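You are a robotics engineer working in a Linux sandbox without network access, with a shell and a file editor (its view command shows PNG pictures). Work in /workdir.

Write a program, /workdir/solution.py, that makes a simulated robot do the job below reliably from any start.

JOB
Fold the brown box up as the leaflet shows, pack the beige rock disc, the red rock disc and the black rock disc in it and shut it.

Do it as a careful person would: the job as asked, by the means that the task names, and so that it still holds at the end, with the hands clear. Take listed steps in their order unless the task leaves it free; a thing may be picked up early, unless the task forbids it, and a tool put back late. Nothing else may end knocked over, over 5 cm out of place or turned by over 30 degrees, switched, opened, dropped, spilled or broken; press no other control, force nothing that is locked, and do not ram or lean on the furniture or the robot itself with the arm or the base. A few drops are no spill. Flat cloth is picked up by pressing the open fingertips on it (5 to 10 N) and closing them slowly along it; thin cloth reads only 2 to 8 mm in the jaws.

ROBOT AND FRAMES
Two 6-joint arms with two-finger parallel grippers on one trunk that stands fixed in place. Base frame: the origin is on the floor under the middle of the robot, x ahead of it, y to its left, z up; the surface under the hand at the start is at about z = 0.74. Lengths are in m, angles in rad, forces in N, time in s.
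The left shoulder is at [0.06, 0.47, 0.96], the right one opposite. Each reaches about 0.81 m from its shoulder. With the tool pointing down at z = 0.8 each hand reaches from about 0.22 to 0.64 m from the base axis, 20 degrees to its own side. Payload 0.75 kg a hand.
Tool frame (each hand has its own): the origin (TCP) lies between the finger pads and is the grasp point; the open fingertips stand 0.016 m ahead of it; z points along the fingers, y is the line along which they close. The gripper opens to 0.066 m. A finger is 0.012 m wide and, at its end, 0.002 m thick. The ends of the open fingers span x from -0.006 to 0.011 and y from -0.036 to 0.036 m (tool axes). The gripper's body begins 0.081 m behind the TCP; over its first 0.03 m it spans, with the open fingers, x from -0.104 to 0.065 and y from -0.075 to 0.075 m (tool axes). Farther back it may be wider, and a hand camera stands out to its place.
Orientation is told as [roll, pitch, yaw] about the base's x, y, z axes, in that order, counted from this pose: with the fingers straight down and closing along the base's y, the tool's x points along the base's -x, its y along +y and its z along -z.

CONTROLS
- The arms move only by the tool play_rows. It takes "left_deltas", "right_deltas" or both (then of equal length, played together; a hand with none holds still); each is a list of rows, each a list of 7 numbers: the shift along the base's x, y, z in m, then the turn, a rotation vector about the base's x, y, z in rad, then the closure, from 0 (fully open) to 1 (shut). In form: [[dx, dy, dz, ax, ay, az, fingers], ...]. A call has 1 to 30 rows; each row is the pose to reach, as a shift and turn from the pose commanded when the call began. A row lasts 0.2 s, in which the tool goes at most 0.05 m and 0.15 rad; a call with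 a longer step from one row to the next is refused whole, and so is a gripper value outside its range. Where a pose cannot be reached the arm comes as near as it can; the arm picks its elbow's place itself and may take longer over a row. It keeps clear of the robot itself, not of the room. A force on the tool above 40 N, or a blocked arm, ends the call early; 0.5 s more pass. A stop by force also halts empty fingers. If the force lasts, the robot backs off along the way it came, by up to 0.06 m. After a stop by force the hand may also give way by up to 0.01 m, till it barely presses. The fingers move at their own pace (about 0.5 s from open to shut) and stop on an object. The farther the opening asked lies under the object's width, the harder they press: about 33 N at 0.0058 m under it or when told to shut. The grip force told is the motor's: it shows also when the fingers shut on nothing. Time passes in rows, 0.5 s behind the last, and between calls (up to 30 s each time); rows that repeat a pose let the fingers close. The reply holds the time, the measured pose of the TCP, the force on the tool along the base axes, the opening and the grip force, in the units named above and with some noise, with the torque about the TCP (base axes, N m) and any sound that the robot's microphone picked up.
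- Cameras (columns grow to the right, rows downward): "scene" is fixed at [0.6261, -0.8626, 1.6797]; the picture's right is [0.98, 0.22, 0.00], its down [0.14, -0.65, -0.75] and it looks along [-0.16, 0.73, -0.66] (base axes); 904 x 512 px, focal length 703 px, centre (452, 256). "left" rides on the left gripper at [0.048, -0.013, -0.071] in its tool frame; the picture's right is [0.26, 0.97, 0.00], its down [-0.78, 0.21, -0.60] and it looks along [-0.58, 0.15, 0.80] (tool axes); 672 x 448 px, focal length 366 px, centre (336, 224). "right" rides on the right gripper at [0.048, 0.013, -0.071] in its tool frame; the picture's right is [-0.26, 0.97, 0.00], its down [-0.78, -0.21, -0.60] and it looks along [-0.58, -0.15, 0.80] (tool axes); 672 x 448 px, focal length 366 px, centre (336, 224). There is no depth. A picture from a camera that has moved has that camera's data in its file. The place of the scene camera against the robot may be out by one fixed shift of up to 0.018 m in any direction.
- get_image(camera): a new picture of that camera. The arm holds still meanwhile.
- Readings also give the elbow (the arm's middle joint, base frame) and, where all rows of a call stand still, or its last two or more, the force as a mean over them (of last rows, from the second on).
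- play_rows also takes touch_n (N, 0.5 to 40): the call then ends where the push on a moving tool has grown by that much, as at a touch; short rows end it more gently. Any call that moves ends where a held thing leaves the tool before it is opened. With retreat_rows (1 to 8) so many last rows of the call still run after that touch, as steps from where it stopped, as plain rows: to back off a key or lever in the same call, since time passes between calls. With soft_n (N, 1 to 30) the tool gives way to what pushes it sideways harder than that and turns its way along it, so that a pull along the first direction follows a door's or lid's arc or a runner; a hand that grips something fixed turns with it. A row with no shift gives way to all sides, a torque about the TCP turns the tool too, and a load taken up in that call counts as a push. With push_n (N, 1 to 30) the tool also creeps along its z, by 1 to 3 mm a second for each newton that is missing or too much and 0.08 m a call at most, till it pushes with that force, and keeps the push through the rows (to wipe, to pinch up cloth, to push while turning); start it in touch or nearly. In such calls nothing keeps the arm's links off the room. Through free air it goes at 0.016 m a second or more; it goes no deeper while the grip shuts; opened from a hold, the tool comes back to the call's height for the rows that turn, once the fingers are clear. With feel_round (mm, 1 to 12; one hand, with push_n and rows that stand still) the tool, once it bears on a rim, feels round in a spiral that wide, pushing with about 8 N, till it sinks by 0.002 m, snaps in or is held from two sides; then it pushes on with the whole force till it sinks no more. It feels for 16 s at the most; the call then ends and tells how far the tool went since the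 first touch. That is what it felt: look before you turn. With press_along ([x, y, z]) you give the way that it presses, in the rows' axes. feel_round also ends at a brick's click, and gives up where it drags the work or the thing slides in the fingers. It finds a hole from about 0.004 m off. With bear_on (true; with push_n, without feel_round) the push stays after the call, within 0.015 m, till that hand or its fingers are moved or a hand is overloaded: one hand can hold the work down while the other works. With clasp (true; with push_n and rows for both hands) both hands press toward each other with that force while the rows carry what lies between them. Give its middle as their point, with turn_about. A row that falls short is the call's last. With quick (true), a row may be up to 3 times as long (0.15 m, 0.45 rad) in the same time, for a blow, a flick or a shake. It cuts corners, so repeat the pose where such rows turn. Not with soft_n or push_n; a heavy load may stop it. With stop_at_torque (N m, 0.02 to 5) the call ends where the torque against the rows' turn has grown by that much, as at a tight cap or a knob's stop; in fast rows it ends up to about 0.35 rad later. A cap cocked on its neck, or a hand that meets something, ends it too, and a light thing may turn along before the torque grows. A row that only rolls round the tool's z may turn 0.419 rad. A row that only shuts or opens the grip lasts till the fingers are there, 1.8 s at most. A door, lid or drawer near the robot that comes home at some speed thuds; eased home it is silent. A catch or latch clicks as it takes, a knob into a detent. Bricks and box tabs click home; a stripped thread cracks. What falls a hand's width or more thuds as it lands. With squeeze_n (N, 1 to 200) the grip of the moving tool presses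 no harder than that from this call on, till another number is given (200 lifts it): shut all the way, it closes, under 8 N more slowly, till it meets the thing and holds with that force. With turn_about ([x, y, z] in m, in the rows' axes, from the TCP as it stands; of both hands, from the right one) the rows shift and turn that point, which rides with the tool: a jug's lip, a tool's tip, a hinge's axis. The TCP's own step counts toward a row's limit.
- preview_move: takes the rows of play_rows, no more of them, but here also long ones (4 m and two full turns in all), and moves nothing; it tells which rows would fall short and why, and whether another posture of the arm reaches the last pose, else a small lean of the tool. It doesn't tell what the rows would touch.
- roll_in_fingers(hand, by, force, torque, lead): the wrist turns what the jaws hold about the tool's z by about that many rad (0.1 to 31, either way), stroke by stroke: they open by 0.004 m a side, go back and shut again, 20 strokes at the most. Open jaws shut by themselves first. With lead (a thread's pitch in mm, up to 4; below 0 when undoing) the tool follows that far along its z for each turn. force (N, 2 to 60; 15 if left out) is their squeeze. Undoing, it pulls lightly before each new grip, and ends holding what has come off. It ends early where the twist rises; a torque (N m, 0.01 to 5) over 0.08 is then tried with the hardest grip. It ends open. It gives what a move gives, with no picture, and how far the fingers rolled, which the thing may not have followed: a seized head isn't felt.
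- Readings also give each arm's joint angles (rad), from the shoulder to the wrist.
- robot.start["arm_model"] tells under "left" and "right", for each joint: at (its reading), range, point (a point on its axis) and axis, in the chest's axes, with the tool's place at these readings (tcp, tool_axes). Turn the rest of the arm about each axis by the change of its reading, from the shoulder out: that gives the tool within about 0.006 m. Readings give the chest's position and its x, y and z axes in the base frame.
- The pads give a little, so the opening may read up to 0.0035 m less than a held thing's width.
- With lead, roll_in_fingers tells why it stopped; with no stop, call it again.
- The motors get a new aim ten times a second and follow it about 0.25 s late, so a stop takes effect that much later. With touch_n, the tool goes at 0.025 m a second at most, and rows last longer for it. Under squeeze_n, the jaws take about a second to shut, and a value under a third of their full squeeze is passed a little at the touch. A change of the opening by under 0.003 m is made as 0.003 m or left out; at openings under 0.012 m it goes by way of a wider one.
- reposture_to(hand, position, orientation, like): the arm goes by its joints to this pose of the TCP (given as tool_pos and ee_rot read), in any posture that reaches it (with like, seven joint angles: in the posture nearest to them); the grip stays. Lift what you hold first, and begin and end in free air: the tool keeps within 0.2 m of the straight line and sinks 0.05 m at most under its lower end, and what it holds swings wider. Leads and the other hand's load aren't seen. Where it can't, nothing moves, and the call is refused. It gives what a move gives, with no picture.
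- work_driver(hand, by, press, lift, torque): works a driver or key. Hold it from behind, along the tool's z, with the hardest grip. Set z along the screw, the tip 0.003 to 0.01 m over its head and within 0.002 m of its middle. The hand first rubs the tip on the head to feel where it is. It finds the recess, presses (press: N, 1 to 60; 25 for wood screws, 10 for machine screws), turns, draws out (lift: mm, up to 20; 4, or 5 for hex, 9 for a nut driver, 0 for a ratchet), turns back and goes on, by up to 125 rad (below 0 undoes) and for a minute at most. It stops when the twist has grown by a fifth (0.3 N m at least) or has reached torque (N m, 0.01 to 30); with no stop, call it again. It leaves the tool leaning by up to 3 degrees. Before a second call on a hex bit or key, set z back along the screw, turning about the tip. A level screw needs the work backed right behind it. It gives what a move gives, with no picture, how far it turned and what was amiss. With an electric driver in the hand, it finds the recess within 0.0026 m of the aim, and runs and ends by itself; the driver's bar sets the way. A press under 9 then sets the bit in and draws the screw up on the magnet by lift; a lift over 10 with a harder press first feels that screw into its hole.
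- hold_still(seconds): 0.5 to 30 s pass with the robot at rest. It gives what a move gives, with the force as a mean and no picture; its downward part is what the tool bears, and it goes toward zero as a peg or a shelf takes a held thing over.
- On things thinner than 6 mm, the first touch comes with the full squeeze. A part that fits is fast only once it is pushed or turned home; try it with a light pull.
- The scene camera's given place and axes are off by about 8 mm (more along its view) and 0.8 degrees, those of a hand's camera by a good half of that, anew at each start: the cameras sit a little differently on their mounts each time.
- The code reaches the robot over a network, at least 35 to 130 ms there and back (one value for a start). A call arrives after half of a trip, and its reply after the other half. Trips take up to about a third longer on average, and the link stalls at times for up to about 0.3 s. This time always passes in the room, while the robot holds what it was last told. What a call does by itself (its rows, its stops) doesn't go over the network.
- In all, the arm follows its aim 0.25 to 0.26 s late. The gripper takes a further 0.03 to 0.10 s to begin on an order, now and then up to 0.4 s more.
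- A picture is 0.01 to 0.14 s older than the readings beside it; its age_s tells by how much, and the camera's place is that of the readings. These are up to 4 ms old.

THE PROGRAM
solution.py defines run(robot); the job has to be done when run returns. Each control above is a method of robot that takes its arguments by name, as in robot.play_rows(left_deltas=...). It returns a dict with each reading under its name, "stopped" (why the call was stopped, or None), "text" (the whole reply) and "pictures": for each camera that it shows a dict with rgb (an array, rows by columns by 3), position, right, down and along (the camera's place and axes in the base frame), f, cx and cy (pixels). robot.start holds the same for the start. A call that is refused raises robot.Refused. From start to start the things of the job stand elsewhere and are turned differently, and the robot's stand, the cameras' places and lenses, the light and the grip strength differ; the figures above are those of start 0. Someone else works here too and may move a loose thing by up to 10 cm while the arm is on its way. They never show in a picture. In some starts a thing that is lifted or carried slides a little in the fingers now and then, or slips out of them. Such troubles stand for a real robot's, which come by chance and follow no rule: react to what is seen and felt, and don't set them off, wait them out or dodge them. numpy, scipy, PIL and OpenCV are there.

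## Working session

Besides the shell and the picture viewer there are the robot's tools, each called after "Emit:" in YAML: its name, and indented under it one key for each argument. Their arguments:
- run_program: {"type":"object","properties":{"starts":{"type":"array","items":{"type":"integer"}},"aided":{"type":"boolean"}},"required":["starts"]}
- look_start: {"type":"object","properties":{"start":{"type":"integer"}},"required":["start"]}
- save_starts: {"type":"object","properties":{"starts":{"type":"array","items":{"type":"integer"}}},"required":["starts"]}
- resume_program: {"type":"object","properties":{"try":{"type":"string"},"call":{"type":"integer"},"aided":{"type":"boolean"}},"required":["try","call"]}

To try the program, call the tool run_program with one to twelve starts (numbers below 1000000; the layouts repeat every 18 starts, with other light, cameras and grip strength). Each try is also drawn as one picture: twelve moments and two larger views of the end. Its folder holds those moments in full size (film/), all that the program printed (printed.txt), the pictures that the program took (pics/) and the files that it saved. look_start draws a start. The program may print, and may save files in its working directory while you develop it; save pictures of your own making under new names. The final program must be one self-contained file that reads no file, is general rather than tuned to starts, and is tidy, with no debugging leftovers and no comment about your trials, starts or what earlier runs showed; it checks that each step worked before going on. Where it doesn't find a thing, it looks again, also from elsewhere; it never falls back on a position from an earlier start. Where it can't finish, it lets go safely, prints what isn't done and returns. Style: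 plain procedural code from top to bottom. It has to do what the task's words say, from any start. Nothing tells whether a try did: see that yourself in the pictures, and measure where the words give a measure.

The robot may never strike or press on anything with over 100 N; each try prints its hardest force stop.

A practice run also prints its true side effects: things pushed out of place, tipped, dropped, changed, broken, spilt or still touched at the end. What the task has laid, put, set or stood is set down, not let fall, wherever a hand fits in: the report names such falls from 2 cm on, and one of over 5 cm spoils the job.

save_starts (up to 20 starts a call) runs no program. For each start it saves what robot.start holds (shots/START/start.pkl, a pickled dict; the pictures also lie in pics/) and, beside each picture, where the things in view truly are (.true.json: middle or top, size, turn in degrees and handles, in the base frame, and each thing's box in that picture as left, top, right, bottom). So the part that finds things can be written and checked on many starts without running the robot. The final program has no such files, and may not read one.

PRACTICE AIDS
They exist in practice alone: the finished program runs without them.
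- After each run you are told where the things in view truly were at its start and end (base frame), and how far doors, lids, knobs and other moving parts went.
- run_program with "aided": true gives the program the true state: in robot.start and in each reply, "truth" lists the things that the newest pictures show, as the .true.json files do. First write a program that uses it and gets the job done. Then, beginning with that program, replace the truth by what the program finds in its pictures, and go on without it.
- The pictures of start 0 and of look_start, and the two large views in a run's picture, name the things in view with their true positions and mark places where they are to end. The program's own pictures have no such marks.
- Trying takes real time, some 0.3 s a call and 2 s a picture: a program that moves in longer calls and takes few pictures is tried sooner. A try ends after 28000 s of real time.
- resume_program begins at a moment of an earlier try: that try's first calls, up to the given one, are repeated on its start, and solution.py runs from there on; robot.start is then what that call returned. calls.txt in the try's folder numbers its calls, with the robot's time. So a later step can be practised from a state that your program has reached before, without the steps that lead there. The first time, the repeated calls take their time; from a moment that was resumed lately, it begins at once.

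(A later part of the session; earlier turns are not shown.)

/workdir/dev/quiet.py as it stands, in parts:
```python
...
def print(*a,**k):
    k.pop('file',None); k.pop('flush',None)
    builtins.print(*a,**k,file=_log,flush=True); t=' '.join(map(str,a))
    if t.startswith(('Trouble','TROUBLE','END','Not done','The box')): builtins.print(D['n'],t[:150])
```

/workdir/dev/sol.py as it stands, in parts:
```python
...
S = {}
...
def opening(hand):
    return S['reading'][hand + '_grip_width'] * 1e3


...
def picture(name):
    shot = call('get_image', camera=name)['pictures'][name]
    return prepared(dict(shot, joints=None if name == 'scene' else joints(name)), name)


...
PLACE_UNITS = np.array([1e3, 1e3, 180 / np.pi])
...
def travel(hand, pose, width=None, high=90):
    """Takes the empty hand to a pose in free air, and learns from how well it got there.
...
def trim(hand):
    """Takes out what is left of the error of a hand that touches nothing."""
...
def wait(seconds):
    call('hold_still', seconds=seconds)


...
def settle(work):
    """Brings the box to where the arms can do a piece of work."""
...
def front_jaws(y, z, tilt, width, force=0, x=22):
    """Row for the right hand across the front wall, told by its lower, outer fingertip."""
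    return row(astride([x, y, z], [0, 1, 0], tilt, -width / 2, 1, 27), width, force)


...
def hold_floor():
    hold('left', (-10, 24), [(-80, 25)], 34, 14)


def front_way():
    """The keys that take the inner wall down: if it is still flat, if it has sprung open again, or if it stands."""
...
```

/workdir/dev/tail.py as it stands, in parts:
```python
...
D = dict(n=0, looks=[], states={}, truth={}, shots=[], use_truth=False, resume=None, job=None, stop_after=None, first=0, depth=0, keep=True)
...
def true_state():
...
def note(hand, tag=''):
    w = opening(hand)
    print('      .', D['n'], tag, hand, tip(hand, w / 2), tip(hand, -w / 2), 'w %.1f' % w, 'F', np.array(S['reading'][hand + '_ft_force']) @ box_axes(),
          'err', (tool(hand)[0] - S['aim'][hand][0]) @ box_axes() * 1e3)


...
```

```bash
cd /workdir; cat src/5_move.py src/7_pack.py
```

```text
# ---------------------------------------------------------------- moving

def call(name, **arguments):
    reply = getattr(S['robot'], name)(**arguments)
    if name != 'get_image':
        S['reading'] = reply
        S['clicks'] += ''.join(re.findall('heard:.*', reply['text'])).count('click')
    return reply


def row(pose, width=None, push=None, finger=0.):
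    """A pose with the jaws' opening (mm) and a push (N; downward, or a vector in the box frame) of a fingertip."""
    return pose[0], pose[1], width, -UP * push if np.isscalar(push) else push, finger


def command_for(hand, pose, push=None, finger=0.):
    """What to command so that the soft, sticking joints really take a pose and push there."""
    q, limit = inverse(hand, pose)
    if limit < 0 or abs(q - inverse(hand, S['aim'][hand])[0]).max() > 1.2:
        raise Trouble(f'a pose is out of the {hand} arm\'s reach')
    bent = q.copy()
    if push is not None:
        p, R, points, directions = forward(hand, q)
        bent += np.cross(directions, p + R @ (TIP + [0, finger * 1e-3, 0]) - points) @ box_axes() @ push / STIFFNESS
    S['sense'][hand] = np.clip(S['sense'][hand] + (bent - S['bent'][hand]) / 0.003, -1, 1)
    S['bent'][hand], S['aim'][hand] = bent, pose
    return forward(hand, bent - S['calibration'][hand][:6] - sag(hand, q) + S['bias'][hand] + FRICTION * S['sense'][hand])[:2]


def take_stock(hand):
    """Plans on from where the hand is."""
    S['aim'][hand], S['bent'][hand] = tool(hand), joints(hand) + S['calibration'][hand][:6]


def lose_commands():
    """Any stop sets the commanded poses of both hands to where they are."""
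    for hand in HANDS:
        S['command'][hand] = forward(hand, joints(hand) - sag(hand, joints(hand)))[:2]
        S['adrift'].add(hand)


def closure(hand):
    return float(np.clip(1 - S['width'][hand] / OPEN, 0, 1))


def anchor(hand):
    """After a stop the commanded pose is known only roughly; this sets it anew. The hand has to be in free air."""
    p, R = S['command'][hand]
    call('reposture_to', hand=hand, position=p.tolist(), orientation=Rotation.from_matrix(R @ DOWN).as_euler('xyz').tolist(),
         like=np.insert(inverse(hand, (p, R))[0], 2, 0).tolist())
    S['adrift'].discard(hand)


def drive(paths, squeeze=None):
    """Plays a list of poses or rows for each hand, together."""
    plan, options = [{} for _ in range(max(map(len, paths.values())))], {'squeeze_n': squeeze} if squeeze else {}
    for hand, path in paths.items():
        for k, goals in enumerate(plan):
            p, R, width, push, finger = (*path[min(k, len(path) - 1)], None, None, 0.)[:5]
            S['width'][hand] = S['width'][hand] if width is None else width
            goals[hand] = command_for(hand, (p, R), push, finger), closure(hand)
    while plan:
        rows, reached, last = {hand: [] for hand in plan[0]}, [], dict(S['command'])
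        for k, goals in enumerate(plan):
            n = max(len(between(last[hand], goals[hand][0], 0.048, 0.145)) for hand in rows)
            reached += [k] * (n - 1) + [k + 1]
            for hand, (goal, fingers) in goals.items():
                rows[hand] += [(pose, fingers) for pose in between(last[hand], goal, 1, 10, n)]
                last[hand] = goal
        reply = call('play_rows', **options, **{hand + '_deltas': [
            [*(p - S['command'][hand][0]).tolist(), *to_rotvec(R @ S['command'][hand][1].T).tolist(), fingers]
            for (p, R), fingers in rows[hand][:30]] for hand in rows})
        options, played = {}, min(len(reached), 30)
        if reply['stopped']:
            kept = {hand: (S['command'][hand], closure(hand)) for hand in HANDS}
            lose_commands()
            if 'left the tool' not in reply['stopped']:
                raise Trouble(reply['stopped'])
            played = int(re.search(r'row (\d+)', reply['stopped']).group(1))
            plan = [{**kept, **goals} for goals in plan[reached[played - 1]:] or plan[-1:] * 2]
        elif 'out of reach' in reply['text']:
            lose_commands()
            raise Trouble('an arm fell short')
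        else:
            S['command'].update({hand: rows[hand][played - 1][0] for hand in rows})
            plan = plan[reached[played - 1]:]


def move(hand, pose, step=12, width=None):
    """Goes straight to a pose, so many mm in a row."""
    drive({hand: [row(p, width) for p in between(S['aim'][hand], pose, step * 1e-3) + [pose]]})


def raised(pose, high):
    return np.r_[pose[0][:2], max(pose[0][2], TABLE + high * 1e-3)], pose[1]


def route(hand, pose, high):
    """The way to a pose: up to a height (mm), across as the joints go, and down."""
    a, b = raised(S['aim'][hand], high), raised(pose, high)
    qa, qb = inverse(hand, a)[0], inverse(hand, b)[0]
    n = int(max(np.linalg.norm(b[0] - a[0]) / 0.04, abs(qb - qa).max() / 0.14)) + 1
    across = [raised(forward(hand, qa + (qb - qa) * k / n)[:2], (a[0][2] + (b[0][2] - a[0][2]) * k / n - TABLE) * 1e3)
              for k in range(1, n)]
    return between(S['aim'][hand], a, 0.03) + across + [b] + between(b, pose, 0.025) + [pose]


def joint_error(hand):
    return np.clip(inverse(hand, S['aim'][hand])[0] - S['calibration'][hand][:6] - joints(hand), -0.02, 0.02)


def learn(hand, error):
    S['bias'][hand] = np.clip(S['bias'][hand] + error, -0.018, 0.018)


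def travel(hand, pose, width=None, high=90):
    """Takes the empty hand to a pose in free air, and learns from how well it got there.

    A high way is lowered where the arm would not reach it.
    """
    if hand in S['adrift']:
        move(hand, raised(S['aim'][hand], high), 25)
        anchor(hand)
    learn(hand, -0.3 * S['bias'][hand])
    path = max((route(hand, pose, max(high - less, min(high, 100))) for less in range(0, 101, 20)),
               key=lambda path: min(0.03, *(inverse(hand, p)[1] for p in path)))
    drive({hand: [row(p, width if k > 2 else None) for k, p in enumerate(path)]}, 200)
    learn(hand, 0.5 * joint_error(hand))


def trim(hand):
    """Takes out what is left of the error of a hand that touches nothing."""
    for _ in range(3):
        if np.linalg.norm(tool(hand)[0] - S['aim'][hand][0]) < 0.0012:
            break
        error, sense = joint_error(hand), S['sense'][hand]
        S['sense'][hand] = np.where(abs(error) > 0.002, np.sign(error), sense)
        learn(hand, 0.7 * np.where(S['sense'][hand] * sense > 0, error, 0.5 * error))
        drive({hand: [S['aim'][hand]] * 2})


def choose(hand, options, poses, cost=lambda *option: 0):
    """The option whose poses leave the arm the most room."""
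    rated = []
    for option in options:
        path = poses(*option)
        q = np.array([inverse(hand, pose)[0] for pose in path])
        least = min(min(room(hand, pose) for pose in path), 1) - 2 * (abs(np.diff(q, axis=0)) > 2).any()
        rated.append((3 * least - cost(*option) - 0.05 * abs(q[:, 5]).max(), least, option))
    _, least, option = max(rated, default=(0, -1, None))
    if least < 0:
        raise Trouble(f'the {hand} arm has no room to work here')
    return option


def press(hand, pose, force, finger=0.):
    drive({hand: between(S['aim'][hand], pose, 0.004) + [row(pose, None, force * k, finger) for k in (0.3, 0.6, 1, 1)]})


def grip(hand, force):
    """Shuts the jaws where they are; returns what they read."""
    drive({hand: [row(S['aim'][hand], 0)] * 4}, force)
    return opening(hand)


def lift(hand, by=80, width=None):
    pose = S['aim'][hand]
    drive({hand: [row(pose, width)] * (2 if width is None else 3) + between(pose, shifted(pose, UP * by * 1e-3), 0.016)})


def park(hand):
    """Takes an empty hand away from the box."""
    if S['aim'][hand][0][2] < TABLE + 0.05:
        lift(hand)
    if np.linalg.norm(S['aim'][hand][0] - PARK[hand][0]) > 0.03 or hand in S['adrift']:
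        travel(hand, PARK[hand], OPEN, box_height() + 45)


def wait(seconds):
    call('hold_still', seconds=seconds)


# ---------------------------------------------------------------- packing and shutting

DISCS = ('beige', 'red', 'black')
SEATS = np.array([(-48, 22), (48, 22), (0, 12), (-55, -12), (55, -12), (0, -15)])


def on_disc(foot, azimuth, tilt, s, up=0):
    """Pose in which the jaws take a disc low down by its rim, or so many mm above that."""
    R = axes(lean(azimuth, tilt), s * heading(azimuth + 90))
    return foot + (UP * (3 + 4 * sin(tilt) + up) + heading(azimuth) * 6 * sin(tilt) / cos(tilt)) * 1e-3 - R @ TIP, R


def in_box(foot):
    return (abs(to_box(foot)[:2]) < [96, 61]).all()


def find_disc(colour):
    """Looks for a disc with the scene camera, then from above the box and the table; notes all the discs that show."""
    for point in (None, from_box([0, 0, 0]), [0.5, -0.1, TABLE], [0.35, -0.1, TABLE], [0.55, 0.1, TABLE]):
        if point is not None:
            overlook('right', np.array(point), 0.3)
        pic = picture('scene' if point is None else 'right')
        feet = {name: foot for name in DISCS if (foot := spot_disc(pic, name)) is not None}
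        S['discs'].update(feet)
        if colour in feet:
            return


def pack_disc(colour):
    """Takes a disc from where it was seen and sets it down in the box. If that fails, its place is no longer known."""
    def taking(tilt, s, azimuth, veer, up=0):
        return on_disc(foot, outward + veer, tilt, s, up)

    def laying(tilt, s, azimuth, veer, up=0):
        return on_disc(from_box([*seat, CARD]), np.degrees(S['place'][2]) + azimuth, tilt, s, up)

    def to_others(points, enough):
        return min([enough] + [np.linalg.norm(points - other, axis=-1).min() for other in S['discs'].values()])

    def cost(tilt, s, azimuth, veer):
        fingers = foot + np.outer([0.035, -0.035], heading(outward + veer + 90))
        return 0.02 * tilt + 0.005 * abs(azimuth - 90) + 0.01 * abs(veer) - 100 * to_others(fingers, 0.032)

    def held():
        return 36 < opening('right') < 45

    foot = S['discs'].pop(colour)
    outward = np.degrees(np.arctan2(foot[1] + JOINT_POINTS[1, 1], foot[0] - JOINT_POINTS[1, 0]))
    seat = max(SEATS, key=lambda seat: to_others(from_box([*seat, CARD]), 0.046))
    way = choose('right', product(range(15, 51, 5), (1, -1), (90, 100, 110), range(-60, 61, 20)),
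                 lambda *way: [taking(*way), taking(*way, 70), laying(*way, 70), laying(*way)], cost)
    travel('right', taking(*way, 45), 64, 85)
    seen = spot_disc(picture('right'), colour)
    if seen is None or np.linalg.norm(seen - foot) > 0.025:
        return park('right')
    foot = seen
    move('right', taking(*way, 25))
    move('right', taking(*way), 10)
    grip('right', 28)
    if held():
        drive({'right': route('right', laying(*way, 55), 80)})
        learn('right', 0.5 * joint_error('right'))
    if held():
        look(free=False)
        move('right', laying(*way, 55))
        move('right', laying(*way, -1), 7)
    if held():
        S['discs'][colour] = from_box([*seat, CARD])
    lift('right', max(75 - tip('right')[2], 0), min(opening('right') + 9, OPEN))
    if colour not in S['discs']:
        park('right')


def pack():
    for colour in DISCS:
        for _ in range(6):
            find_disc(colour)
            if colour not in S['discs']:
                raise Trouble(f'the {colour} disc is not to be seen')
            if in_box(S['discs'][colour]):
                break
            pack_disc(colour)
        else:
            raise Trouble(f'the {colour} disc cannot be packed')


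def on_lid(s, back, lid, tilt, short, off=0):
    """Pose with the fingertips on the outside of the lid, so many mm short of its front edge."""
    R, t = folded({'back': back, 'lid': lid})['lid']
    point = R @ [-15, 218 - short, -HALF - off] + t + np.array([0, cos(tilt), sin(tilt)]) * np.clip((180 - back - lid) / 5, 0, 4)
    return at(point, axes(lean(90, tilt), [s, 0, 0]))


def reach_lid(keys):
    """Brings the left hand behind the lid and takes that along the keys; returns which way round the hand is."""
    s, = choose('left', [(1,), (-1,)], lambda s: [on_lid(s, *key) for key in keys[::2]],
                lambda s: 0.5 * (box_axes()[:, 1] @ on_lid(s, *keys[-1])[1][:, 0] > 0))
    travel('left', shifted(on_lid(s, *keys[0]), box_axes() @ [0, 0.04, 0.02]), 50, 150)
    move('left', on_lid(s, *keys[0]))
    drive({'left': [on_lid(s, *key) for key in keys]})
    return s


def tuck_flap(back, lid):
    """The left hand draws the lid over; the right holds the box, then turns the flap in so that it passes the rim."""
    def at_rim(s, y, z, tilt=20):
        return at([40, y, z], axes(lean(90, tilt), [s, 0, 0]))

    r, = choose('right', [(1,), (-1,)], lambda s: [at_rim(s, -55, z, 35) for z in (47, 77)],
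                lambda s: 0.5 * (at_rim(s, -55, 47, 35)[1][2, 0] > 0))
    travel('right', at_rim(r, -55, 59, 35), 50, 80)
    trim('right')
    press('right', at_rim(r, -55, 47, 35), 10)
    bent = min(lid + 12, 56)
    s = reach_lid(blend([(back, lid, -40, 30, 12), (min(back + 15, 80), bent, -40, 30, 3), (80, bent - 2, -30, 27, 0),
                         (90, bent, -22, 22, 0), (90, max(bent, 43), -22, 20, 0), (90, 56, -25, 22, 0), (90, 56, -25, 22, 0)], 3))
    drive({'right': [S['aim']['right']] * 2 + [at_rim(r, *key) for key in ((-60, 53, 34), (-72, 57, 33), (-84, 60, 30))]})
    drive({'left': [row(on_lid(s, 90, *key), None, 1) for key in blend([(56, -25, 22), (61, -35, 24), (61, -35, 24)], 2)],
           'right': [at_rim(r, -84, 60, tilt) for tilt in (28, 26, 24, 22, 20)]})
    learn('right', 0.5 * joint_error('right'))
    way_in = blend([(-84, 60), (-66, 57), (-52, 53), (-52, 53)], 3)
    for high, deep in ((61, -52), (57, -49), (53, -46)):
        drive({'right': [row(at_rim(r, *key), None, np.array([0, 4, 0])) for key in way_in + [(deep, 53)] * 4],
               'left': [row(on_lid(s, 90, high, -35, 24), None, 1)]})
        drive({'left': [row(on_lid(s, 90, a, -35, 26), None, np.array([0, -1.5, -3])) for a, in blend([[high], [77], [77]], 2)]})
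        if tool('left')[0][2] < S['aim']['left'][0][2] + 0.007:
            break
        way_in = [(deep, 53)] * 3
    else:
        raise Trouble('the flap does not pass the rim')
    drive({'right': [at_rim(r, *key) for key in ((-57, 54), (-65, 56), (-80, 62), (-100, 85))]})
    return s


def shut():
    settle('lid')
    park('left')
    back, lid = S['folds']['back'], S['folds']['lid']
    s = tuck_flap(back, lid) if back + lid < 150 else reach_lid(blend([(back, lid, -35, 26, 12), (90, 77, -35, 26, 0)], 3))
    drive({'left': [row(on_lid(s, 90, a, -35, 26), None, 5) for a in (79, 81, 83, 85, 87, 90, 90, 90)]})
    lift('left')
    for hand in HANDS:
        park(hand)
    wait(5)
    S['folds'].update(LID_STAGES[-1])
    look(others=LID_STAGES)
    park('left')
    if S['folds']['back'] + S['folds']['lid'] < 171:
        raise Trouble('the lid did not stay shut')


# ---------------------------------------------------------------- the job

def find_blank():
    """Looks for the flat blank with the scene camera, then with the left hand's: there first, then over the table.

    Its outline is nearly the same both ways round; its front is the end that lies toward the robot.
    """
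    yaws = range(-134, 46, 2)
    for S['place'] in search_box(picture('scene'), yaws)[1], *np.array([(0.35, 0.15, 0), (0.5, 0.3, 0), (0.45, -0.05, 0)]):
        overlook('left', from_box([0, 40, 0]), 0.4)
        fit, S['place'] = search_box(picture('left'), yaws)
        if fit > 0.45:
            return
    raise Trouble('the blank is not to be seen')


def survey():
    """Finds the flat blank, and uses it as a pattern to calibrate the arms and cameras."""
    find_blank()
    pics, chance = [], np.random.default_rng(S['tries'])
    for hand in HANDS:
        views = 0
        for _ in range(2000):
            pose = vantage(hand, from_box([0, chance.uniform(0, 100), 0]), chance.uniform(0.2, 0.32),
                           chance.uniform(-1.2, 1.2) + 0.55 - 0.35 * SIDE[hand], chance.uniform(-0.6, 0.6), chance.uniform(-0.4, 0.7))
            ends = pose[0] - np.outer([0, 0.15], pose[1][:, 2])
            if pose[0][2] < TABLE + 0.08 or ends[:, 0].min() < 0.27 or to_box(ends)[:, 1].max() > 150:
                continue
            if min(min(room(hand, p) for p in between(S['aim'][hand], pose, 0.03)), room(hand, pose)) < 1:
                continue
            move(hand, pose, 35)
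            learn(hand, 0.35 * joint_error(hand))
            pics.append(picture(hand))
            views += 1
            if views == 7:
                break
        park(hand)
    pics.append(picture('scene'))
    calibrate(pics)
    for hand in HANDS:
        S['aim'][hand] = forward(hand, inverse(hand, S['aim'][hand])[0] + S['calibration'][hand][:6])[:2]
        S['bent'][hand] = inverse(hand, S['aim'][hand])[0]
    map_table(pics[-1])


def succeeds(title, action, *arguments):
    try:
        action(*arguments)
        return True
    except (Trouble, S['robot'].Refused) as trouble:
        print(f'Trouble while {title}: {trouble}')
        return False


def let_go(hand):
    take_stock(hand)
    gripping = S['reading'][hand + '_finger_force'] > 2 or opening(hand) < 20
    drive({hand: [row(S['aim'][hand], min(opening(hand) + 16 * gripping, OPEN))] * 3}, 200)


def back_out(hand, ahead):
    take_stock(hand)
    pose = S['aim'][hand]
    if pose[0][2] < TABLE + 0.2:
        move(hand, shifted(pose, [ahead, 0, ahead] - 0.06 * pose[1][:, 2]))
    park(hand)


def withdraw():
    """Lets go of everything and takes both hands up and away."""
    wait(0.5)
    for hand in HANDS:
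        succeeds('letting go', let_go, hand)
    for hand in HANDS:
        for ahead in (0, 0.02, 0.04):
            if succeeds('backing out', back_out, hand, ahead):
                break


def begin(robot):
    S.clear()
    S.update(robot=robot, reading=robot.start, clicks=0, tries=0, green={}, folds=dict.fromkeys(HINGES, 0.), adrift=set(),
             place=np.array([0.35, 0.1, 0]), top=np.zeros(MAP_SIZE, np.uint8), things=np.zeros(MAP_SIZE, np.uint8), discs={},
             calibration={'left': np.zeros(12), 'right': np.zeros(12), 'scene': np.zeros(6)}, aim={}, bent={}, command={},
             width=dict.fromkeys(HANDS, OPEN), bias=dict.fromkeys(HANDS, np.zeros(6)), sense=dict.fromkeys(HANDS, np.zeros(6)))
    lose_commands()
    for hand in HANDS:
        take_stock(hand)
    for hand in HANDS:
        park(hand)


# The steps, each with the hinges that it may move and the states in which it may leave them if it is broken off.
SIDE_HINGES = [name for name in HINGES if name in HANDS or 'ear' in name]
LID_HINGES = ['back', 'lid', 'flap', 'left wing', 'right wing']
FRONT_STAGES = [{'front': a, 'top': b, 'inner': c} for a, b, c in ((30, 0, 0), (52, 35, 65), (89, 70, 107))]
BACK_STAGES = [{'back': a, 'lid': b} for a, b in ((20, 0), (45, 0), (43, 25))]
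LID_STAGES = [{'back': a, 'lid': b, 'flap': c} for a, b, c in ((45, 30, 62), (55, 50, 62), (85, 68, 62), (88, 91, 87))]
STEPS = (('finding the blank', survey, [], []),
         ('folding the sides', fold_sides, SIDE_HINGES, []),
         ('folding the ears', fold_ears, SIDE_HINGES, []),
         ('folding the front wall', fold_front, SIDE_HINGES + ['front'], FRONT_STAGES),
         ('folding the back wall', fold_back, LID_HINGES, BACK_STAGES),
         ('folding the wings and the flap', fold_lid, LID_HINGES, []),
         ('packing the discs', pack, LID_HINGES, []),
         ('shutting the box', shut, LID_HINGES, LID_STAGES))


def take_up(step, loose, stages):
    S['loose'] = loose
    if loose:
        look(free=S['tries'] > 0, others=stages if S['tries'] else [])
    step()


def run(robot):
    begin(robot)
    for index, (title, *step) in enumerate(STEPS):
        for S['tries'] in range(6):
            if succeeds(title, take_up, *step):
                break
            withdraw()
        else:
            print('Not done: ' + ', '.join(undone[0] for undone in STEPS[index:]))
            return
    print('The box is folded, packed and shut.')
```

```bash
cd /workdir; cat src/2_box.py src/4_look.py; cat dev/x1.py dev/x4a.py dev/quiet.py dev/build.py
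```

```text
# ---------------------------------------------------------------- the box

CARD = 2.6
HALF = CARD / 2
RIM = 45.8


def make_panels():
    """For each panel of the flat blank: its parent, a point on its hinge, the hinge's axis and its outline."""
    def mirrored(half):
        return half + [(-x, y) for x, y in half[::-1]]

    panels = {
        'base': (None, (0, 0), (1, 0), mirrored([(96.5, -61.5), (96.5, 61.5)])),
        'front': ('base', (0, -61.5), (-1, 0), mirrored([(97.8, -104.7), (97.8, -64), (96.5, -61.5)])),
        'top': ('front', (0, -104.7), (-1, 0), mirrored([(94.5, -111.4), (94.5, -104.7)])),
        'inner': ('top', (0, -111.4), (-1, 0),
                  mirrored([(36.5, -153), (37.5, -155.6), (69, -155.6), (70, -152.9), (92.3, -152.9), (94.5, -111.4)])),
        'back': ('base', (0, 61.5), (1, 0), mirrored([(96.5, 61.5), (96.5, 104.7)])),
        'lid': ('back', (0, 104.7), (1, 0), mirrored([(92.6, 104.7), (92.6, 218.1)])),
        'flap': ('lid', (0, 218), (1, 0), mirrored([(86.8, 218.1), (75.6, 252.5)]))}
    for side, s in (('right', 1), ('left', -1)):
        for name, parent, point, axis, outline in (
                (side, 'base', (s * 96.5, 0), (0, -s), [(96.5, -58.3), (139.8, -58.3), (139.8, 58.3), (96.5, 58.3)]),
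                (side + ' front ear', side, (0, -58.3), (-1, 0),
                 [(99.6, -114), (128, -114), (138, -94.5), (138, -58.3), (99.6, -58.3)]),
                (side + ' back ear', side, (0, 58.3), (1, 0),
                 [(99.4, 58.3), (138, 58.3), (138, 89), (127.7, 108.7), (99.4, 108.7)]),
                (side + ' wing', 'lid', (s * 92, 0), (0, -s),
                 [(92.6, 110.9), (99, 112.2), (106, 117), (113, 124.5), (120, 135), (126.9, 148.8), (126.9, 197.7),
                  (92.6, 211.4)])):
            panels[name] = (parent, point, axis, [(s * x, y) for x, y in outline][::s])
    return {name: (parent, np.r_[point, 0.], np.r_[axis, 0.], np.array(outline, float))
            for name, (parent, point, axis, outline) in panels.items()}


PANELS = make_panels()
NAMES = list(PANELS)
HINGES = NAMES[1:]
SLOTS = [np.array([(s * x, y) for x, y in ((35, -57.2), (35, -52.8), (71.5, -52.8), (71.5, -57.2))][::s]) for s in (1, -1)]


def folded(folds):
    """Each panel's rotation and shift from the flat blank to the box frame."""
    frames = {'base': (np.eye(3), UP * HALF)}
    for name, (parent, point, axis, _) in PANELS.items():
        if parent:
            (R, t), Q = frames[parent], turn(axis, np.radians(folds.get(name, 0)))
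            frames[name] = (R @ Q, t + R @ (point - Q @ point))
    return frames


def box_axes(place=None):
    return turn(UP, (S['place'] if place is None else place)[2])


def from_box(points, place=None):
    place = S['place'] if place is None else place
    return np.asarray(points, float) @ box_axes(place).T * 1e-3 + [place[0], place[1], TABLE]


def to_box(points):
    return (points - from_box([0, 0, 0])) @ box_axes() * 1e3


def at(point, R, finger=0.):
    """Hand pose with a fingertip, so far along the tool's y, on a point of the box frame; R in the box's axes."""
    R = box_axes() @ R
    return from_box(point) - R @ (TIP + [0, finger * 1e-3, 0]), R


def on_panel(name, folds, point, z, y):
    """Like at(), with the point and the tool's axes told on the flat blank and carried along with a panel."""
    R, t = folded(folds)[name]
    return at(R @ point + t, axes(R @ z, R @ y))


def tip(hand, finger=0.):
    p, R = tool(hand)
    return to_box(p + R @ (TIP + [0, finger * 1e-3, 0]))


def angles(x):
    return dict(zip(HINGES, x[3:-6]))


def view(pic, x):
    p, R = camera(pic)
    return (p, R) if pic['name'] == 'scene' else (p + x[-6:-3], from_rotvec(x[-3:]) @ R)


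def refine(pics, x, prior, spread, reaches):
    """Fits the box to pictures. x holds its place, its hinges' angles and a small shift and turn of the hand's camera."""
    def residuals(x):
        frames = folded(angles(x))
        return np.concatenate([misfit(pic, view(pic, x), x[:3], frames, match) for pic, match in zip(pics, matches)]) / 2

    for reach in reaches:
        matches = [matched(pic, view(pic, x), x[:3], angles(x), reach) for pic in pics]
        x, information, _ = descend(residuals, x, prior, spread, 0.15 * reach + 0.1, 2)
    return x, np.sqrt(np.diag(np.linalg.inv(information + np.diag(spread ** -2.))))


def measure(pics, place, before, expected):
    """Finds the box near a place; some hinges have been worked on, and lie between their former and expected angles.

    Returns the share of its edges that agree with the pictures, its place, its folds and their doubts.
    """
    def votes(x):
        return np.hstack([agreement(pic, view(pic, x), x[:3], angles(x)) for pic in pics])

    def scan(x, k, low, high):
        return max((np.r_[x[:k], angle, x[k + 1:]] for angle in np.arange(low, high, 2.)),
                   key=lambda x: votes(x)[1].sum() - 0.15 * abs(x[k] - prior[k]))

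    prior = np.r_[place, [expected.get(name, before[name]) for name in HINGES], np.zeros(6)]
    spread = np.r_[0.02, 0.02, 0.1, [10 if name in expected else 2 if name in S['loose'] else 0.01 for name in HINGES],
                   [0.0015] * 3, [0.005] * 3]
    x, _ = refine(pics, prior, prior, spread, (14, 8, 4))
    for k, name in enumerate(HINGES, 3):
        if name in expected:
            x = scan(x, k, min(before[name], prior[k]) - 16, max(before[name], prior[k]) + 17)
            prior[k] = x[k]
    x, doubt = refine(pics, x, prior, spread, (6, 4, 2))
    for k, name in enumerate(HINGES, 3):
        panel, vote = votes(x)
        against = (vote[panel == NAMES.index(name)] < -0.5).sum()
        if name in S['loose'] and against > 5 and votes(other := scan(x, k, -30, 110))[1].sum() > vote.sum() + against:
            prior[k], spread[k] = other[k], 10
            x, doubt = refine(pics, other, prior, spread, (4, 2))
    vote = votes(x)[1]
    return vote.clip(0).sum() / (abs(vote).sum() + 10), x[:3], angles(x), angles(doubt)


def picture(name):
    shot = call('get_image', camera=name)['pictures'][name]
    return prepared(dict(shot, joints=None if name == 'scene' else joints(name)), name)


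def vantage(hand, point, distance, yaw, roll, pitch):
    """Pose from which a hand's camera looks at a point."""
    R = from_rotvec(UP * yaw) @ Rotation.from_euler('xy', [roll, pitch]).as_matrix() @ DOWN
    sight = unit([-0.422, 0.112 * SIDE[hand], 0.921])
    return point - R @ (sight * distance + [0.048, -0.013 * SIDE[hand], -0.071]), R


def card_points():
    return carried(EDGES[:, 0], EDGES[:, 1:4], folded(S['folds']))


def box_height():
    return card_points()[:, 2].max()


def clearance(poses, behind=0.05):
    """The least free space (mm) between the box and those parts of a hand that lie so far behind its fingertips."""
    card, balls = card_points(), BALLS[BALLS[:, 2] > behind]
    return min((np.linalg.norm(to_box(on_hand(pose, balls))[:, None] - card, axis=2) - balls[:, 3:] * 1e3).min() for pose in poses)


def overlook(hand, point, distance):
    """Takes a hand's camera to where it sees a point from above, if there is a way."""
    poses = [vantage(hand, point, distance, yaw, 0, pitch) for yaw in np.arange(-3, 3, 0.4) for pitch in (0, 0.2, 0.43)]
    for pose in sorted(poses, key=lambda pose: abs(inverse(hand, pose)[0] - joints(hand)).max() + pose[1][2, 2]):
        if room(hand, pose) > 1 and min(room(hand, p) for p in route(hand, pose, box_height() + 40)) > 0.3:
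            return travel(hand, pose, OPEN, box_height() + 40)


def look(expected={}, free=True, others=()):
    """Measures the box anew. If that leaves doubts, and the left hand is free, looks again from elsewhere.

    expected holds the angles that the last piece of work should have left; others are what else may have come of it.
    """
    def best(*starts):
        guesses = [(S['folds'], expected)] + [({**S['folds'], **other}, other) for other in others]
        return max((measure(pics, start, *guess) for start in starts for guess in guesses), key=lambda found: found[0])

    for attempt in range(bool(others), 3 if free else 1):
        if attempt == 1:
            overlook('left', from_box([0, 0.7 * max(box_height() - 50, 0), 0]), 0.22 + 0.0008 * box_height())
        if attempt == 2:
            park('left')
        pics = [picture('scene'), picture('left')]
        found = best(S['place'])
        if found[0] < 0.9:
            place = search_box(pics[0], np.degrees(S['place'][2]) + np.arange(-48, 49, 3))[1]
            found = max(found, best(found[1], place), key=lambda found: found[0])
        fit, place, folds, doubt = found
        if fit > 0.85 and (attempt or all(doubt[name] < 2.5 for name in expected if name not in ('front', 'top', 'inner'))):
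            break
    if fit < 0.7:
        raise Trouble('the box cannot be made out')
    S['place'], S['folds'] = place, folds


# ---------------------------------------------------------------- seeing the table and the discs

# For each piece of work: the panels that lie flat then, and where the box has to be for both arms to reach all of it.
# That is where a x + b y + c yaw + d > 0 (mm, degrees) for each of its (a, b, c, d); the sum is about the mm to spare.
WORK = {'first side': (NAMES, [(1, 0, -2.2, -412), (-0.66, 0.74, 0, 255), (0.6, -0.8, 0.6, -65), (1, 0, 0, -324)]),
        'ears': (NAMES, [(0.12, -0.23, 2.5, 103), (-0.66, 0.74, -0.39, 148), (1, -0.05, 0.16, -342),
                         (-0.71, 0.53, 1.2, 238), (0, 0, -2.6, -26), (0, -1, 0, 250)]),
        'front': ([name for name in NAMES if name not in HANDS and 'ear' not in name],
                  [(0.53, -0.03, 2.2, -91), (-0.47, -0.59, -1.72, 166), (0, 1, 0, -38), (0, 0, -2.6, -42)]),
        'lid': (['base', 'back', 'lid'],
                [(-0.42, -0.85, -0.8, 234), (-0.54, 0.28, 2.08, 224), (0.78, 0.62, -0.18, -285), (0, 0, -2.6, -42)])}
PLACE_UNITS = np.array([1e3, 1e3, 180 / np.pi])


def hulls(mask, least):
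    """Fills out the patches of a map that are larger than so many cells."""
    filled = np.zeros(mask.shape, np.uint8)
    patches = cv2.morphologyEx(mask.astype(np.uint8), cv2.MORPH_OPEN, np.ones((3, 3)))
    for contour in cv2.findContours(patches, cv2.RETR_EXTERNAL, cv2.CHAIN_APPROX_SIMPLE)[0]:
        if cv2.contourArea(contour) > least:
            cv2.fillPoly(filled, [cv2.convexHull(contour)], 1)
    return filled


def depth(mask):
    """How far (mm) each cell lies inside a mask; below 0 outside."""
    inside, outside = (cv2.distanceTransform(m, cv2.DIST_L2, 5) for m in (mask, 1 - mask))
    return (inside - outside) * MAP_CELL * 1e3


def map_table(pic):
    """Brings the maps of the table's top and of the other things on it up to date."""
    table, card, bright = (from_above(pic, pic[k]) for k in ('table', 'card', 'bright'))
    S['top'] = S['top'] | hulls((table > 0.5) | footprint(['base'], S['place']), 3000)
    S['things'] = hulls((table < 0.5) & ((S['things'] > 0) | (depth(S['top']) > 10) & (card < 0.5) & (bright > 0.9)), 100)


def spare(work, places):
    """By how many mm places for a piece of work are in reach, on the table and clear of other things."""
    def least(field, names):
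        x, y = EDGES[np.isin(EDGES[:, 0], [NAMES.index(name) for name in names])][::2, 1:3].T * 1e-3
        c, s = np.cos(places[:, 2:]), np.sin(places[:, 2:])
        spots = np.dstack([places[:, :1] + c * x - s * y, places[:, 1:2] + s * x + c * y])
        return sample(field, (spots - MAP_CORNER)[..., ::-1] / MAP_CELL).min(1)

    (flat, bounds), places = WORK[work], np.atleast_2d(places)
    reach = (np.c_[places * PLACE_UNITS, np.ones(len(places))] @ np.transpose(bounds)).min(1)
    return np.min([reach, least(depth(S['top']), ['base']) + 25, -least(depth(S['things']), flat) - 3], 0)


def has_handle():
    return max(S['folds'][side] for side in HANDS) > 50


def work_place(work):
    """The best place for a piece of work; the present one if it will do."""
    map_table(picture('scene'))
    places = np.vstack([S['place'], np.mgrid[290:411:5, 45:236:5, -40:-17:2].reshape(3, -1).T / PLACE_UNITS])
    if not has_handle():
        places[:, 2] = places[0, 2]
    margin, way = spare(work, places), np.linalg.norm((places - places[0]) * [1e3, 1e3, 150], axis=1)
    return places[np.argmax(np.minimum(margin, 24) - 0.02 * way + 14 * (way == 0))]


def spot_disc(pic, colour):
    """The middle of the foot of a disc of that colour; None if the picture shows none.

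    From afar, card in the shade may pass for beige, so the scene camera is not asked about the box.
    """
    red, warm, bright = pic['red'], pic['warm'], pic['bright']
    mask = {'beige': (red > 0.25) & (red < 0.55) & (warm - 0.4 * red > 0.07), 'red': (red > 0.45) & (warm < 0.15),
            'black': (red > 0.05) & (warm < -0.06) & (bright < 0.8)}[colour]
    if pic['name'] == 'scene':
        mask &= silhouette(pic, camera(pic), S['place'], folded(S['folds'])) == 0
    lettering = cv2.getStructuringElement(cv2.MORPH_ELLIPSE, (11, 11))
    levels = [cv2.morphologyEx(from_above(pic, mask, height, 2), cv2.MORPH_CLOSE, lettering) for height in (0.004, 0.022)]
    radius = np.hypot(*(np.indices((31, 31)) - 15)) * 2
    inside, around = radius < 21, (radius > 21) & (radius < 29)
    score = cv2.filter2D(np.minimum(*levels), -1, inside / inside.sum() - around / around.sum())
    cells = np.moveaxis(np.indices(score.shape), 0, -1) * MAP_CELL / 2 + MAP_CORNER
    score *= cv2.resize(S['top'], None, fx=2, fy=2) * (np.linalg.norm(cells - JOINT_POINTS[1, :2] * [1, -1], axis=2) < 0.8)
    if score.max() < 0.6:
        return None
    peak = (score > score.max() - 0.08) & (np.linalg.norm(cells - cells[score == score.max()][0], axis=2) < 0.01)
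    return np.r_[cells[peak].mean(0), TABLE + 0.004]


_drive=drive
def drive(paths,squeeze=None):
    _drive(paths,squeeze)
    who=traceback.extract_stack()[-2].name
    if D.get('verbose') and who in D['verbose']:
        for h in paths: note(h,'%s ff %.1f'%(who,S['reading'][h+'_finger_force']))
        if who in D.get('snap',()):
            for c in D.get('cams',('left',)): picture(c)
D['resume']=('120_start118',279)
def show(tag):
    note('right',tag+' ff %.1f'%S['reading']['right_finger_force']); D['truth']={}; picture('scene'); p,f=true_state(); a=[f.get(k,0) for k in ('front','top','inner')]; print('         ',a,'%.1f'%sum(a),None if p is None else (p-S['place'])*PLACE_UNITS)
def job():
    _fs=front_stroke
    def fs(keys,squeeze=None):
        _fs(keys,squeeze); show(str(keys[-1]))
    globals()['front_stroke']=fs
    fold_front()
D['job']=job
import builtins
_log=open('log.txt','w')
def print(*a,**k):
    k.pop('file',None); k.pop('flush',None)
    builtins.print(*a,**k,file=_log,flush=True); t=' '.join(map(str,a))
    if t.startswith(('Trouble','TROUBLE','END','Not done','The box')): builtins.print(D['n'],t[:150])
import glob,sys
src=''.join(open(f).read() for f in sorted(glob.glob('/workdir/src/[0-9]_*.py')))
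open('/workdir/dev/sol.py','w').write(src)
if len(sys.argv)>1:
    tail='' if sys.argv[1]=='final' else '\n\n'+open('/workdir/dev/tail.py').read()+'\n'+'\n'.join(sys.argv[2:])+'\n'
    open('/workdir/solution.py','w').write(src.rstrip('\n')+'\n'+tail)
```

```bash
cd /workdir; ls runs | tail -12; for r in 123 124 125; do echo == $r; cat runs/${r}_start118/printed.txt | cut -c1-220 | head -40; done; cat dev/tail.py
```

```text
117_start117
118_start117
119_start110
120_start114
120_start118
120_start119
120_start121
121_start118
122_start118
123_start118
124_start118
125_start118
== 123
      . 261 down ff 13.3 right [ 20.5 -52.7   3.8] [ 20.5 -61.4   3.8] w 8.7 F [-0.9  0.4 -0.8] err [-1.5  1.2 -0.2]
          [89.9, 71.6, 108.5] 270.0
      . 264 hard 5 ff 18.3 right [ 20.7 -52.7   4. ] [ 20.7 -61.1   4. ] w 8.4 F [ 0.  -1.1 -7.1] err [-1.4  1.4 -1. ]
          [89.9, 71.9, 108.3] 270.1
      . 267 hard 2 ff 18.6 right [ 20.8 -53.2   3.7] [ 20.7 -61.6   3.6] w 8.4 F [ 1.7  6.  -5.6] err [-1.3  1.4 -1.3]
          [89.9, 72.0, 108.2] 270.1
      >> 269 play_rows None ['heard: click, click']
      . 269 draw ff 4.4 right [ 20.5 -52.6   3.6] [ 20.5 -61.9   3.6] w 9.3 F [ 0.1  3.2 14.7] err [-1.5  0.7 -5.4]
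          [89.6, 81.2, 99.3] 270.1
END calls 270 t 558.0
== 124
      . 297 start ff 0.1 right [  21.9 -161.1   57.9] [  21.7 -200.8   18.4] w 56.0 F [-0.4 -0.9  1.1] err [-0.1 -0.1 -1.1]
          [51.3, 55.9, 64.3] 171.5 [2.7 3.3 0.2]
299 t=648 roll_front()
      . 300 (-140, 18, 47, 0) ff 0.1 right [  22.8 -140.5   18.5] [  22.8 -140.5   18.5] w 0.0 F [-0.7 -2.6  3.1] err [ 0.8 -0.5  0.5]
          [51.3, 55.9, 64.3] 171.5 [2.7 3.3 0.2]
      . 303 (-130, 33.5, 46, 20) ff 0.1 right [  22.1 -115.2   51.1] [  22.2 -129.3   36.4] w 20.3 F [ 0.2  0.1 -4.7] err [0.2 0.8 3. ]
          [51.3, 55.9, 64.3] 171.5 [2.7 3.3 0.2]
      . 306 (-133, 23, 45, 62) ff 0.0 right [ 21.4 -89.5  67.5] [  21.5 -134.1   23.2] w 62.9 F [-1.9 -2.4  1.3] err [-0.6 -0.7  0.5]
          [51.3, 55.8, 64.3] 171.4 [2.7 3.3 0.2]
      . 309 (-100, 26, 45, 64) ff 0.0 right [ 23.5 -55.6  72.2] [  23.8 -100.1   27.8] w 62.9 F [-0.8 -4.1  2.7] err [ 1.7 -0.4  1.4]
          [51.3, 55.8, 64.3] 171.4 [2.7 3.3 0.2]
      . 312 (-75, 20, 43, 62) ff 0.6 right [ 22.8 -30.6  63. ] [ 22.9 -76.9  20. ] w 63.2 F [-1.2 -5.8  1.7] err [ 0.8 -1.4  0.4]
          [54.5, 55.8, 64.2] 174.5 [2.7 3.3 0.2]
      . 315 (-62.8, 11, 38, 53) ff 1.0 right [ 23.6 -23.5  42.1] [ 23.5 -65.7   9.9] w 53.1 F [-2.7 -9.8  3.2] err [ 1.5 -2.6 -1.2]
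          [65.5, 55.8, 64.2] 185.5 [2.7 3.3 0.2]
      . 318 (-62.8, 11, 14.5, 36) ff 10.9 right [ 22.9 -28.9  19.9] [ 23.7 -66.7   9.9] w 39.1 F [-1.3 -7.   0. ] err [ 1.2 -2.3 -0.5]
          [67.9, 42.2, 81.5] 191.6 [2.7 3.3 0.2]
      . 321 (-62.8, 11, 6.5, 26) ff 11.7 right [ 22.1 -31.2  14.1] [ 22.9 -69.2   9.2] w 38.3 F [-1.5 -5.   0.2] err [ 0.4 -0.3 -0.7]
          [70.0, 33.1, 91.2] 194.3 [2.7 3.3 0.2]
      . 325 (-67, 12, 2, 38, 3) ff 6.8 right [ 23.4 -32.1  10.5] [ 23.7 -72.1   9.6] w 40.0 F [-2.2 -9.8  5. ] err [ 1.4 -3.8 -2.5]
          [70.8, 39.8, 64.8] 175.4 [2.7 3.3 0.2]
END calls 327 t 680.5
== 125
280 t=583 carry([0.325, 0.06, -26.002],)
      grip left 2.0 [ 1.4 -0.8  1.6]
    287 look moved [-1.3 -5.2 -0.9] err [-2.3 -3.2 -0.2] left 91, left back ear 85, left front ear 89, inner 64(+6), top 56(-6), front 51, right back ear 84, right front ear 88, right 92 cpu 0.5
288 t=596 hold('left', (-10, 24), [(-80, 25)], 34, 14)
294 t=615 roll_front()
      >> 296 play_rows stopped in row 6 (right hand): the held thing left the tool; the commanded pose is now the measured one []
      . 297 (-62.8, 11, 6.5, 26) ff 2.0 right [ 23.2 -37.3  13.9] [ 22.9 -62.6  11.2] w 25.5 F [-1.5 -8.6  4.3] err [ 1.1 -0.1  0.1]
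          [87.2, 74.6, 80.3] 242.1 [3.3 2.2 0.2]
      . 300 (-67, 12, 2, 38, 3) ff 0.5 right [ 23.1 -29.1   7.9] [ 22.9 -67.4   6.6] w 38.3 F [-0.9 -6.5  2.8] err [ 0.9 -0.3 -5.4]
          [84.4, 66.5, 73.7] 224.6 [3.3 2.2 0.2]
301 t=632 click_front()
      . 302 (-62.5, 4, 0, 14, 4) ff 23.0 right [ 22.  -35.5   3.3] [ 22.1 -64.5   2.7] w 29.0 F [ 2.6 14.8 -1. ] err [-0.   5.2 -0.9]
          [85.6, 44.2, 101.8] 231.6 [ 2.3  0.8 -0.4]
      . 304 (-58, 4, 0, 0, 2) ff 24.5 right [ 20.9 -37.7   4.2] [ 20.9 -65.    3.5] w 27.3 F [ 2.  15.8 -3.3] err [-1.2  6.3 -0.1]
          [86.1, 41.2, 106.4] 233.7 [ 1.7  0.  -0.8]
      >> 307 play_rows stopped in row 20 (right hand): the force on the tool passed its limit at 40 N (the readings are from after the stop); the commanded pose is now the measured one []
TROUBLE stopped in row 20 (right hand): the force on the tool passed its limit at 40 N (the readings are from after the stop); the commanded pose is now the measured one
END calls 307 t 643.5
# ================= development tail =================
import pickle, copy, time, traceback, os
np.set_printoptions(precision=1, suppress=True, linewidth=230)
D = dict(n=0, looks=[], states={}, truth={}, shots=[], use_truth=False, resume=None, job=None, stop_after=None, first=0, depth=0, keep=True)
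TRUE_NAMES = {'left side': 'left', 'right side': 'right', 'front wall': 'front', 'wall top': 'top', 'inner wall': 'inner',
              'back wall': 'back', 'lid flap': 'flap', 'left lid wing': 'left wing', 'right lid wing': 'right wing'}
_call, _look, _run = call, look, run


def call(name, **arguments):
    D['n'] += 1
    try:
        reply = _call(name, **arguments)
    except S['robot'].Refused:
        D['n'] -= 1
        raise
    if name == 'get_image':
        for t in reply.get('truth') or []:
            D['truth'][t['name'] if t['name'] != 'rock disc' else 'disc %d' % len(D['truth'])] = t
        c = arguments['camera']; shot = reply['pictures'][c]
        D['shots'].append(dict({k: v for k, v in shot.items() if k != 'rgb'}, name=c, joints=None if c == 'scene' else joints(c),
                               png=cv2.imencode('.png', shot['rgb'])[1]))
    else:
        extra = [l for l in reply['text'].split('\n') if not l.startswith(('t:', 'left_', 'right_', 'chest', 'left joints', 'right joints', 'stops so far', 'stopped in'))]
        if reply['stopped'] or extra:
            print('      >>', D['n'], name, reply['stopped'], extra)
    return reply


def true_state():
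    T = D['truth']
    folds = {TRUE_NAMES.get(k[10:], k[10:]): t['now'] for k, t in T.items() if 'now' in t and k.startswith('brown box ')}
    pairs = [(p, T[n].get('pivot', T[n]['centre'])[:2]) for n, p in (('brown box', (0, 0)), ('brown box right side', (.0965, 0)), ('brown box left side', (-.0965, 0)),
             ('brown box front wall', (0, -.0615)), ('brown box back wall', (0, .0615))) if n in T]
    if len(pairs) < 3:
        return None, folds
    A, B = (np.array(v) for v in zip(*pairs)); a, b = A - A.mean(0), B - B.mean(0)
    y = np.arctan2((a[:, 0] * b[:, 1] - a[:, 1] * b[:, 0]).sum(), (a * b).sum())
    return np.r_[B.mean(0) - turn(UP, y)[:2, :2] @ A.mean(0), y], folds


def snapshot():
    return copy.deepcopy({k: ({a: b for a, b in v.items() if a not in ('pictures', 'truth')} if k == 'reading' else v) for k, v in S.items() if k != 'robot'})


def look(expected={}, *a, **k):
    before = snapshot(); D['truth'], D['shots'] = {}, []; t = time.process_time(); trouble = None
    try:
        _look(expected, *a, **k)
    except Trouble as e:
        trouble = e
    for c in ('scene', 'left') if D['use_truth'] else ():
        if not any(s['name'] == c for s in D['shots']):
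            picture(c)
    place, folds = true_state()
    if D['keep']:
        D['looks'].append(dict(n=D['n'], by=sys_name(), state=before, expected=dict(expected), shots=D['shots'], place=place, folds=folds,
                               discs=[t['centre'] for k, t in D['truth'].items() if k.startswith('disc ') and 'tray' not in k]))
    old = D.setdefault('folds', {}); shown = {n: '%.0f' % v + ('(%+.0f)' % (S['folds'][n] - v) if abs(S['folds'][n] - v) > 2.5 else '') for n, v in folds.items()
                                              if abs(v - old.get(n, 0)) > 1.5 or (abs(S['folds'][n] - v) > 8 and not D['use_truth'])}
    old.update({n: folds[n] for n in shown})
    k3 = np.array([1e3, 1e3, 57.3])
    print('    %d look' % D['n'], 'moved', (S['place'] if place is None or not D['use_truth'] else place) * k3 - before['place'] * k3,
          *(() if place is None or D['use_truth'] else ('err', (S['place'] - place) * k3)),
          ', '.join(n + ' ' + v for n, v in shown.items()) if folds else {n: round(S['folds'][n]) for n in expected}, 'cpu %.1f' % (time.process_time() - t), *[f for f in [D.pop('fits', [1])] if min(f) < 0.9])
    if D['use_truth']:
        S['folds'].update(folds)
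        S['place'] = S['place'] if place is None else place
    elif trouble:
        raise trouble


def sys_name():
    return traceback.extract_stack()[-3].name


def traced(f):
    def g(*a, **k):
        if f.__name__ not in ('drive',):
            D['states'][D['n']] = D['states'].get(D['n']) or snapshot()
        print('%d t=%.0f %s%s' % (D['n'], S['reading'].get('t', 0), f.__name__, tuple(np.round(x * [1, 1, 57.3 if f.__name__ in ('carry', 'drag') else 1], 3).tolist() if isinstance(x, np.ndarray) else x for x in a if not callable(x))), flush=True)
        return f(*a, **k)
    return g


for _n in D.get('traced', 'overlook drag hold carry bite_side crease_side roll_ear tuck_ear raise_front roll_front click_front take_front raise_lid take_wing tuck_wing roll_flap pack_disc withdraw'.split()):
    globals()[_n] = traced(globals()[_n])
STEPS = tuple((t, traced(f), *x) for t, f, *x in STEPS)


def note(hand, tag=''):
    w = opening(hand)
    print('      .', D['n'], tag, hand, tip(hand, w / 2), tip(hand, -w / 2), 'w %.1f' % w, 'F', np.array(S['reading'][hand + '_ft_force']) @ box_axes(),
          'err', (tool(hand)[0] - S['aim'][hand][0]) @ box_axes() * 1e3)


_grip, _press, _begin, _calibrate = grip, press, begin, calibrate


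def grip(hand, force):
    w = _grip(hand, force); print('      grip %s %.1f' % (hand, w), (tool(hand)[0] - S['aim'][hand][0]) @ box_axes() * 1e3); return w


def calibrate(pics):
    D['looks'].append(dict(n=D['n'], by='calibrate', state=snapshot(), shots=D['shots']))
    _calibrate(pics); place, _ = true_state()
    print('calibrated', {h: np.degrees(S['calibration'][h][:6]) for h in HANDS}, S['place'] * [1e3, 1e3, 57.3], '' if place is None else (S['place'] - place) * [1e3, 1e3, 57.3])


_spot, _measure = spot_disc, measure


def spot_disc(pic, colour):
    foot = _spot(pic, colour); T = [np.array(t['centre']) for k, t in D['truth'].items() if k.startswith('disc ') and 'tray' not in k and 'leaflet' not in k]
    print('      spot', colour, pic['name'], None if foot is None else (foot * 1e3, to_box(foot), min(((foot - t)[:2] * 1e3 for t in T[::-1]), key=np.linalg.norm, default=None)))
    return foot


def measure(*a):
    out = _measure(*a); D.setdefault('fits', []).append(round(float(out[0]), 2)); return out


def begin(robot):
    if not D['resume']:
        return _begin(robot)
    folder, D['n'] = D['resume']
    S.update(pickle.load(open('/workdir/runs/%s/states.pkl' % folder, 'rb'))[D['n']], robot=robot)


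def run(robot):
    global STEPS
    STEPS = STEPS[D['first']:D['stop_after']]
    try:
        if D['job']:
            begin(robot); D['job']()
        else:
            _run(robot)
    except Trouble as e:
        print('TROUBLE', e)
    except Exception:
        traceback.print_exc(file=__import__('sys').stdout)
    D['states'][D['n']] = snapshot()
    print('END calls', D['n'], 't', S['reading'].get('t'))
    pickle.dump(D['states'], open('states.pkl', 'wb')); pickle.dump(D['looks'], open('looks.pkl', 'wb'))
```

```bash
cd /workdir; cat > dev/x4a.py <<'EOF'
D['resume']=('120_start118',279)
def show(tag):
    note('right',tag+' ff %.1f'%S['reading']['right_finger_force']); D['truth']={}; picture('scene'); p,f=true_state(); a=[f.get(k,0) for k in ('front','top','inner')]; print('         ',a,'%.1f'%sum(a),None if p is None else (p-S['place'])*PLACE_UNITS)
def job():
    _fs=front_stroke
    def fs(keys,squeeze=None):
        _fs(keys,squeeze); show(str(keys[-1]))
    globals()['front_stroke']=fs
    settle('front')
    hold_floor()
    travel('right', front_jaws(*front_way()[0])[:2], 56)
    trim('right')
    fs(front_way() + [(-62.8, 11, 6.5, 26)], 12)
    fs([(-62.8, 11, 6.5, 26),(-62.8, 9, 2, 18)], 12)
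    fs([(-62.8, 9, 2, 18),(-62.5, 7, 0, 11)], 200)
    wait(5)
    fs([(-62.5, 7, 0, 11),(-62.5, 4, 0, 14, 4)], 200)
    for attempt in range(4):
        fs([(-62.5, 4, 0, 14, 4), (-58, 4, 0, 0, 2)], 200)
        wait(1)
        if not 6 < opening('right') < 13:
            break
        fs([(-62.5, 4, 0, 8), (-64.5, 5, 0, 15), (-64.5, 18, 0, 15, -3), (-62, 14, 0, 8),
                      (-62, 9, 0, 8, 12 + 2 * attempt)], 12 + 2 * attempt)
        if S['clicks'] >= 2:
            break
    fs([(-64, 9, 0, 14), (-75, 9, 0, 33), (-75, 9, 0, 33), (-75, 60, 0, 33)], 200)
D['job']=job
EOF
python3 dev/build.py dev "$(cat dev/x1.py dev/x4a.py)"
```

```text
(no output)
```

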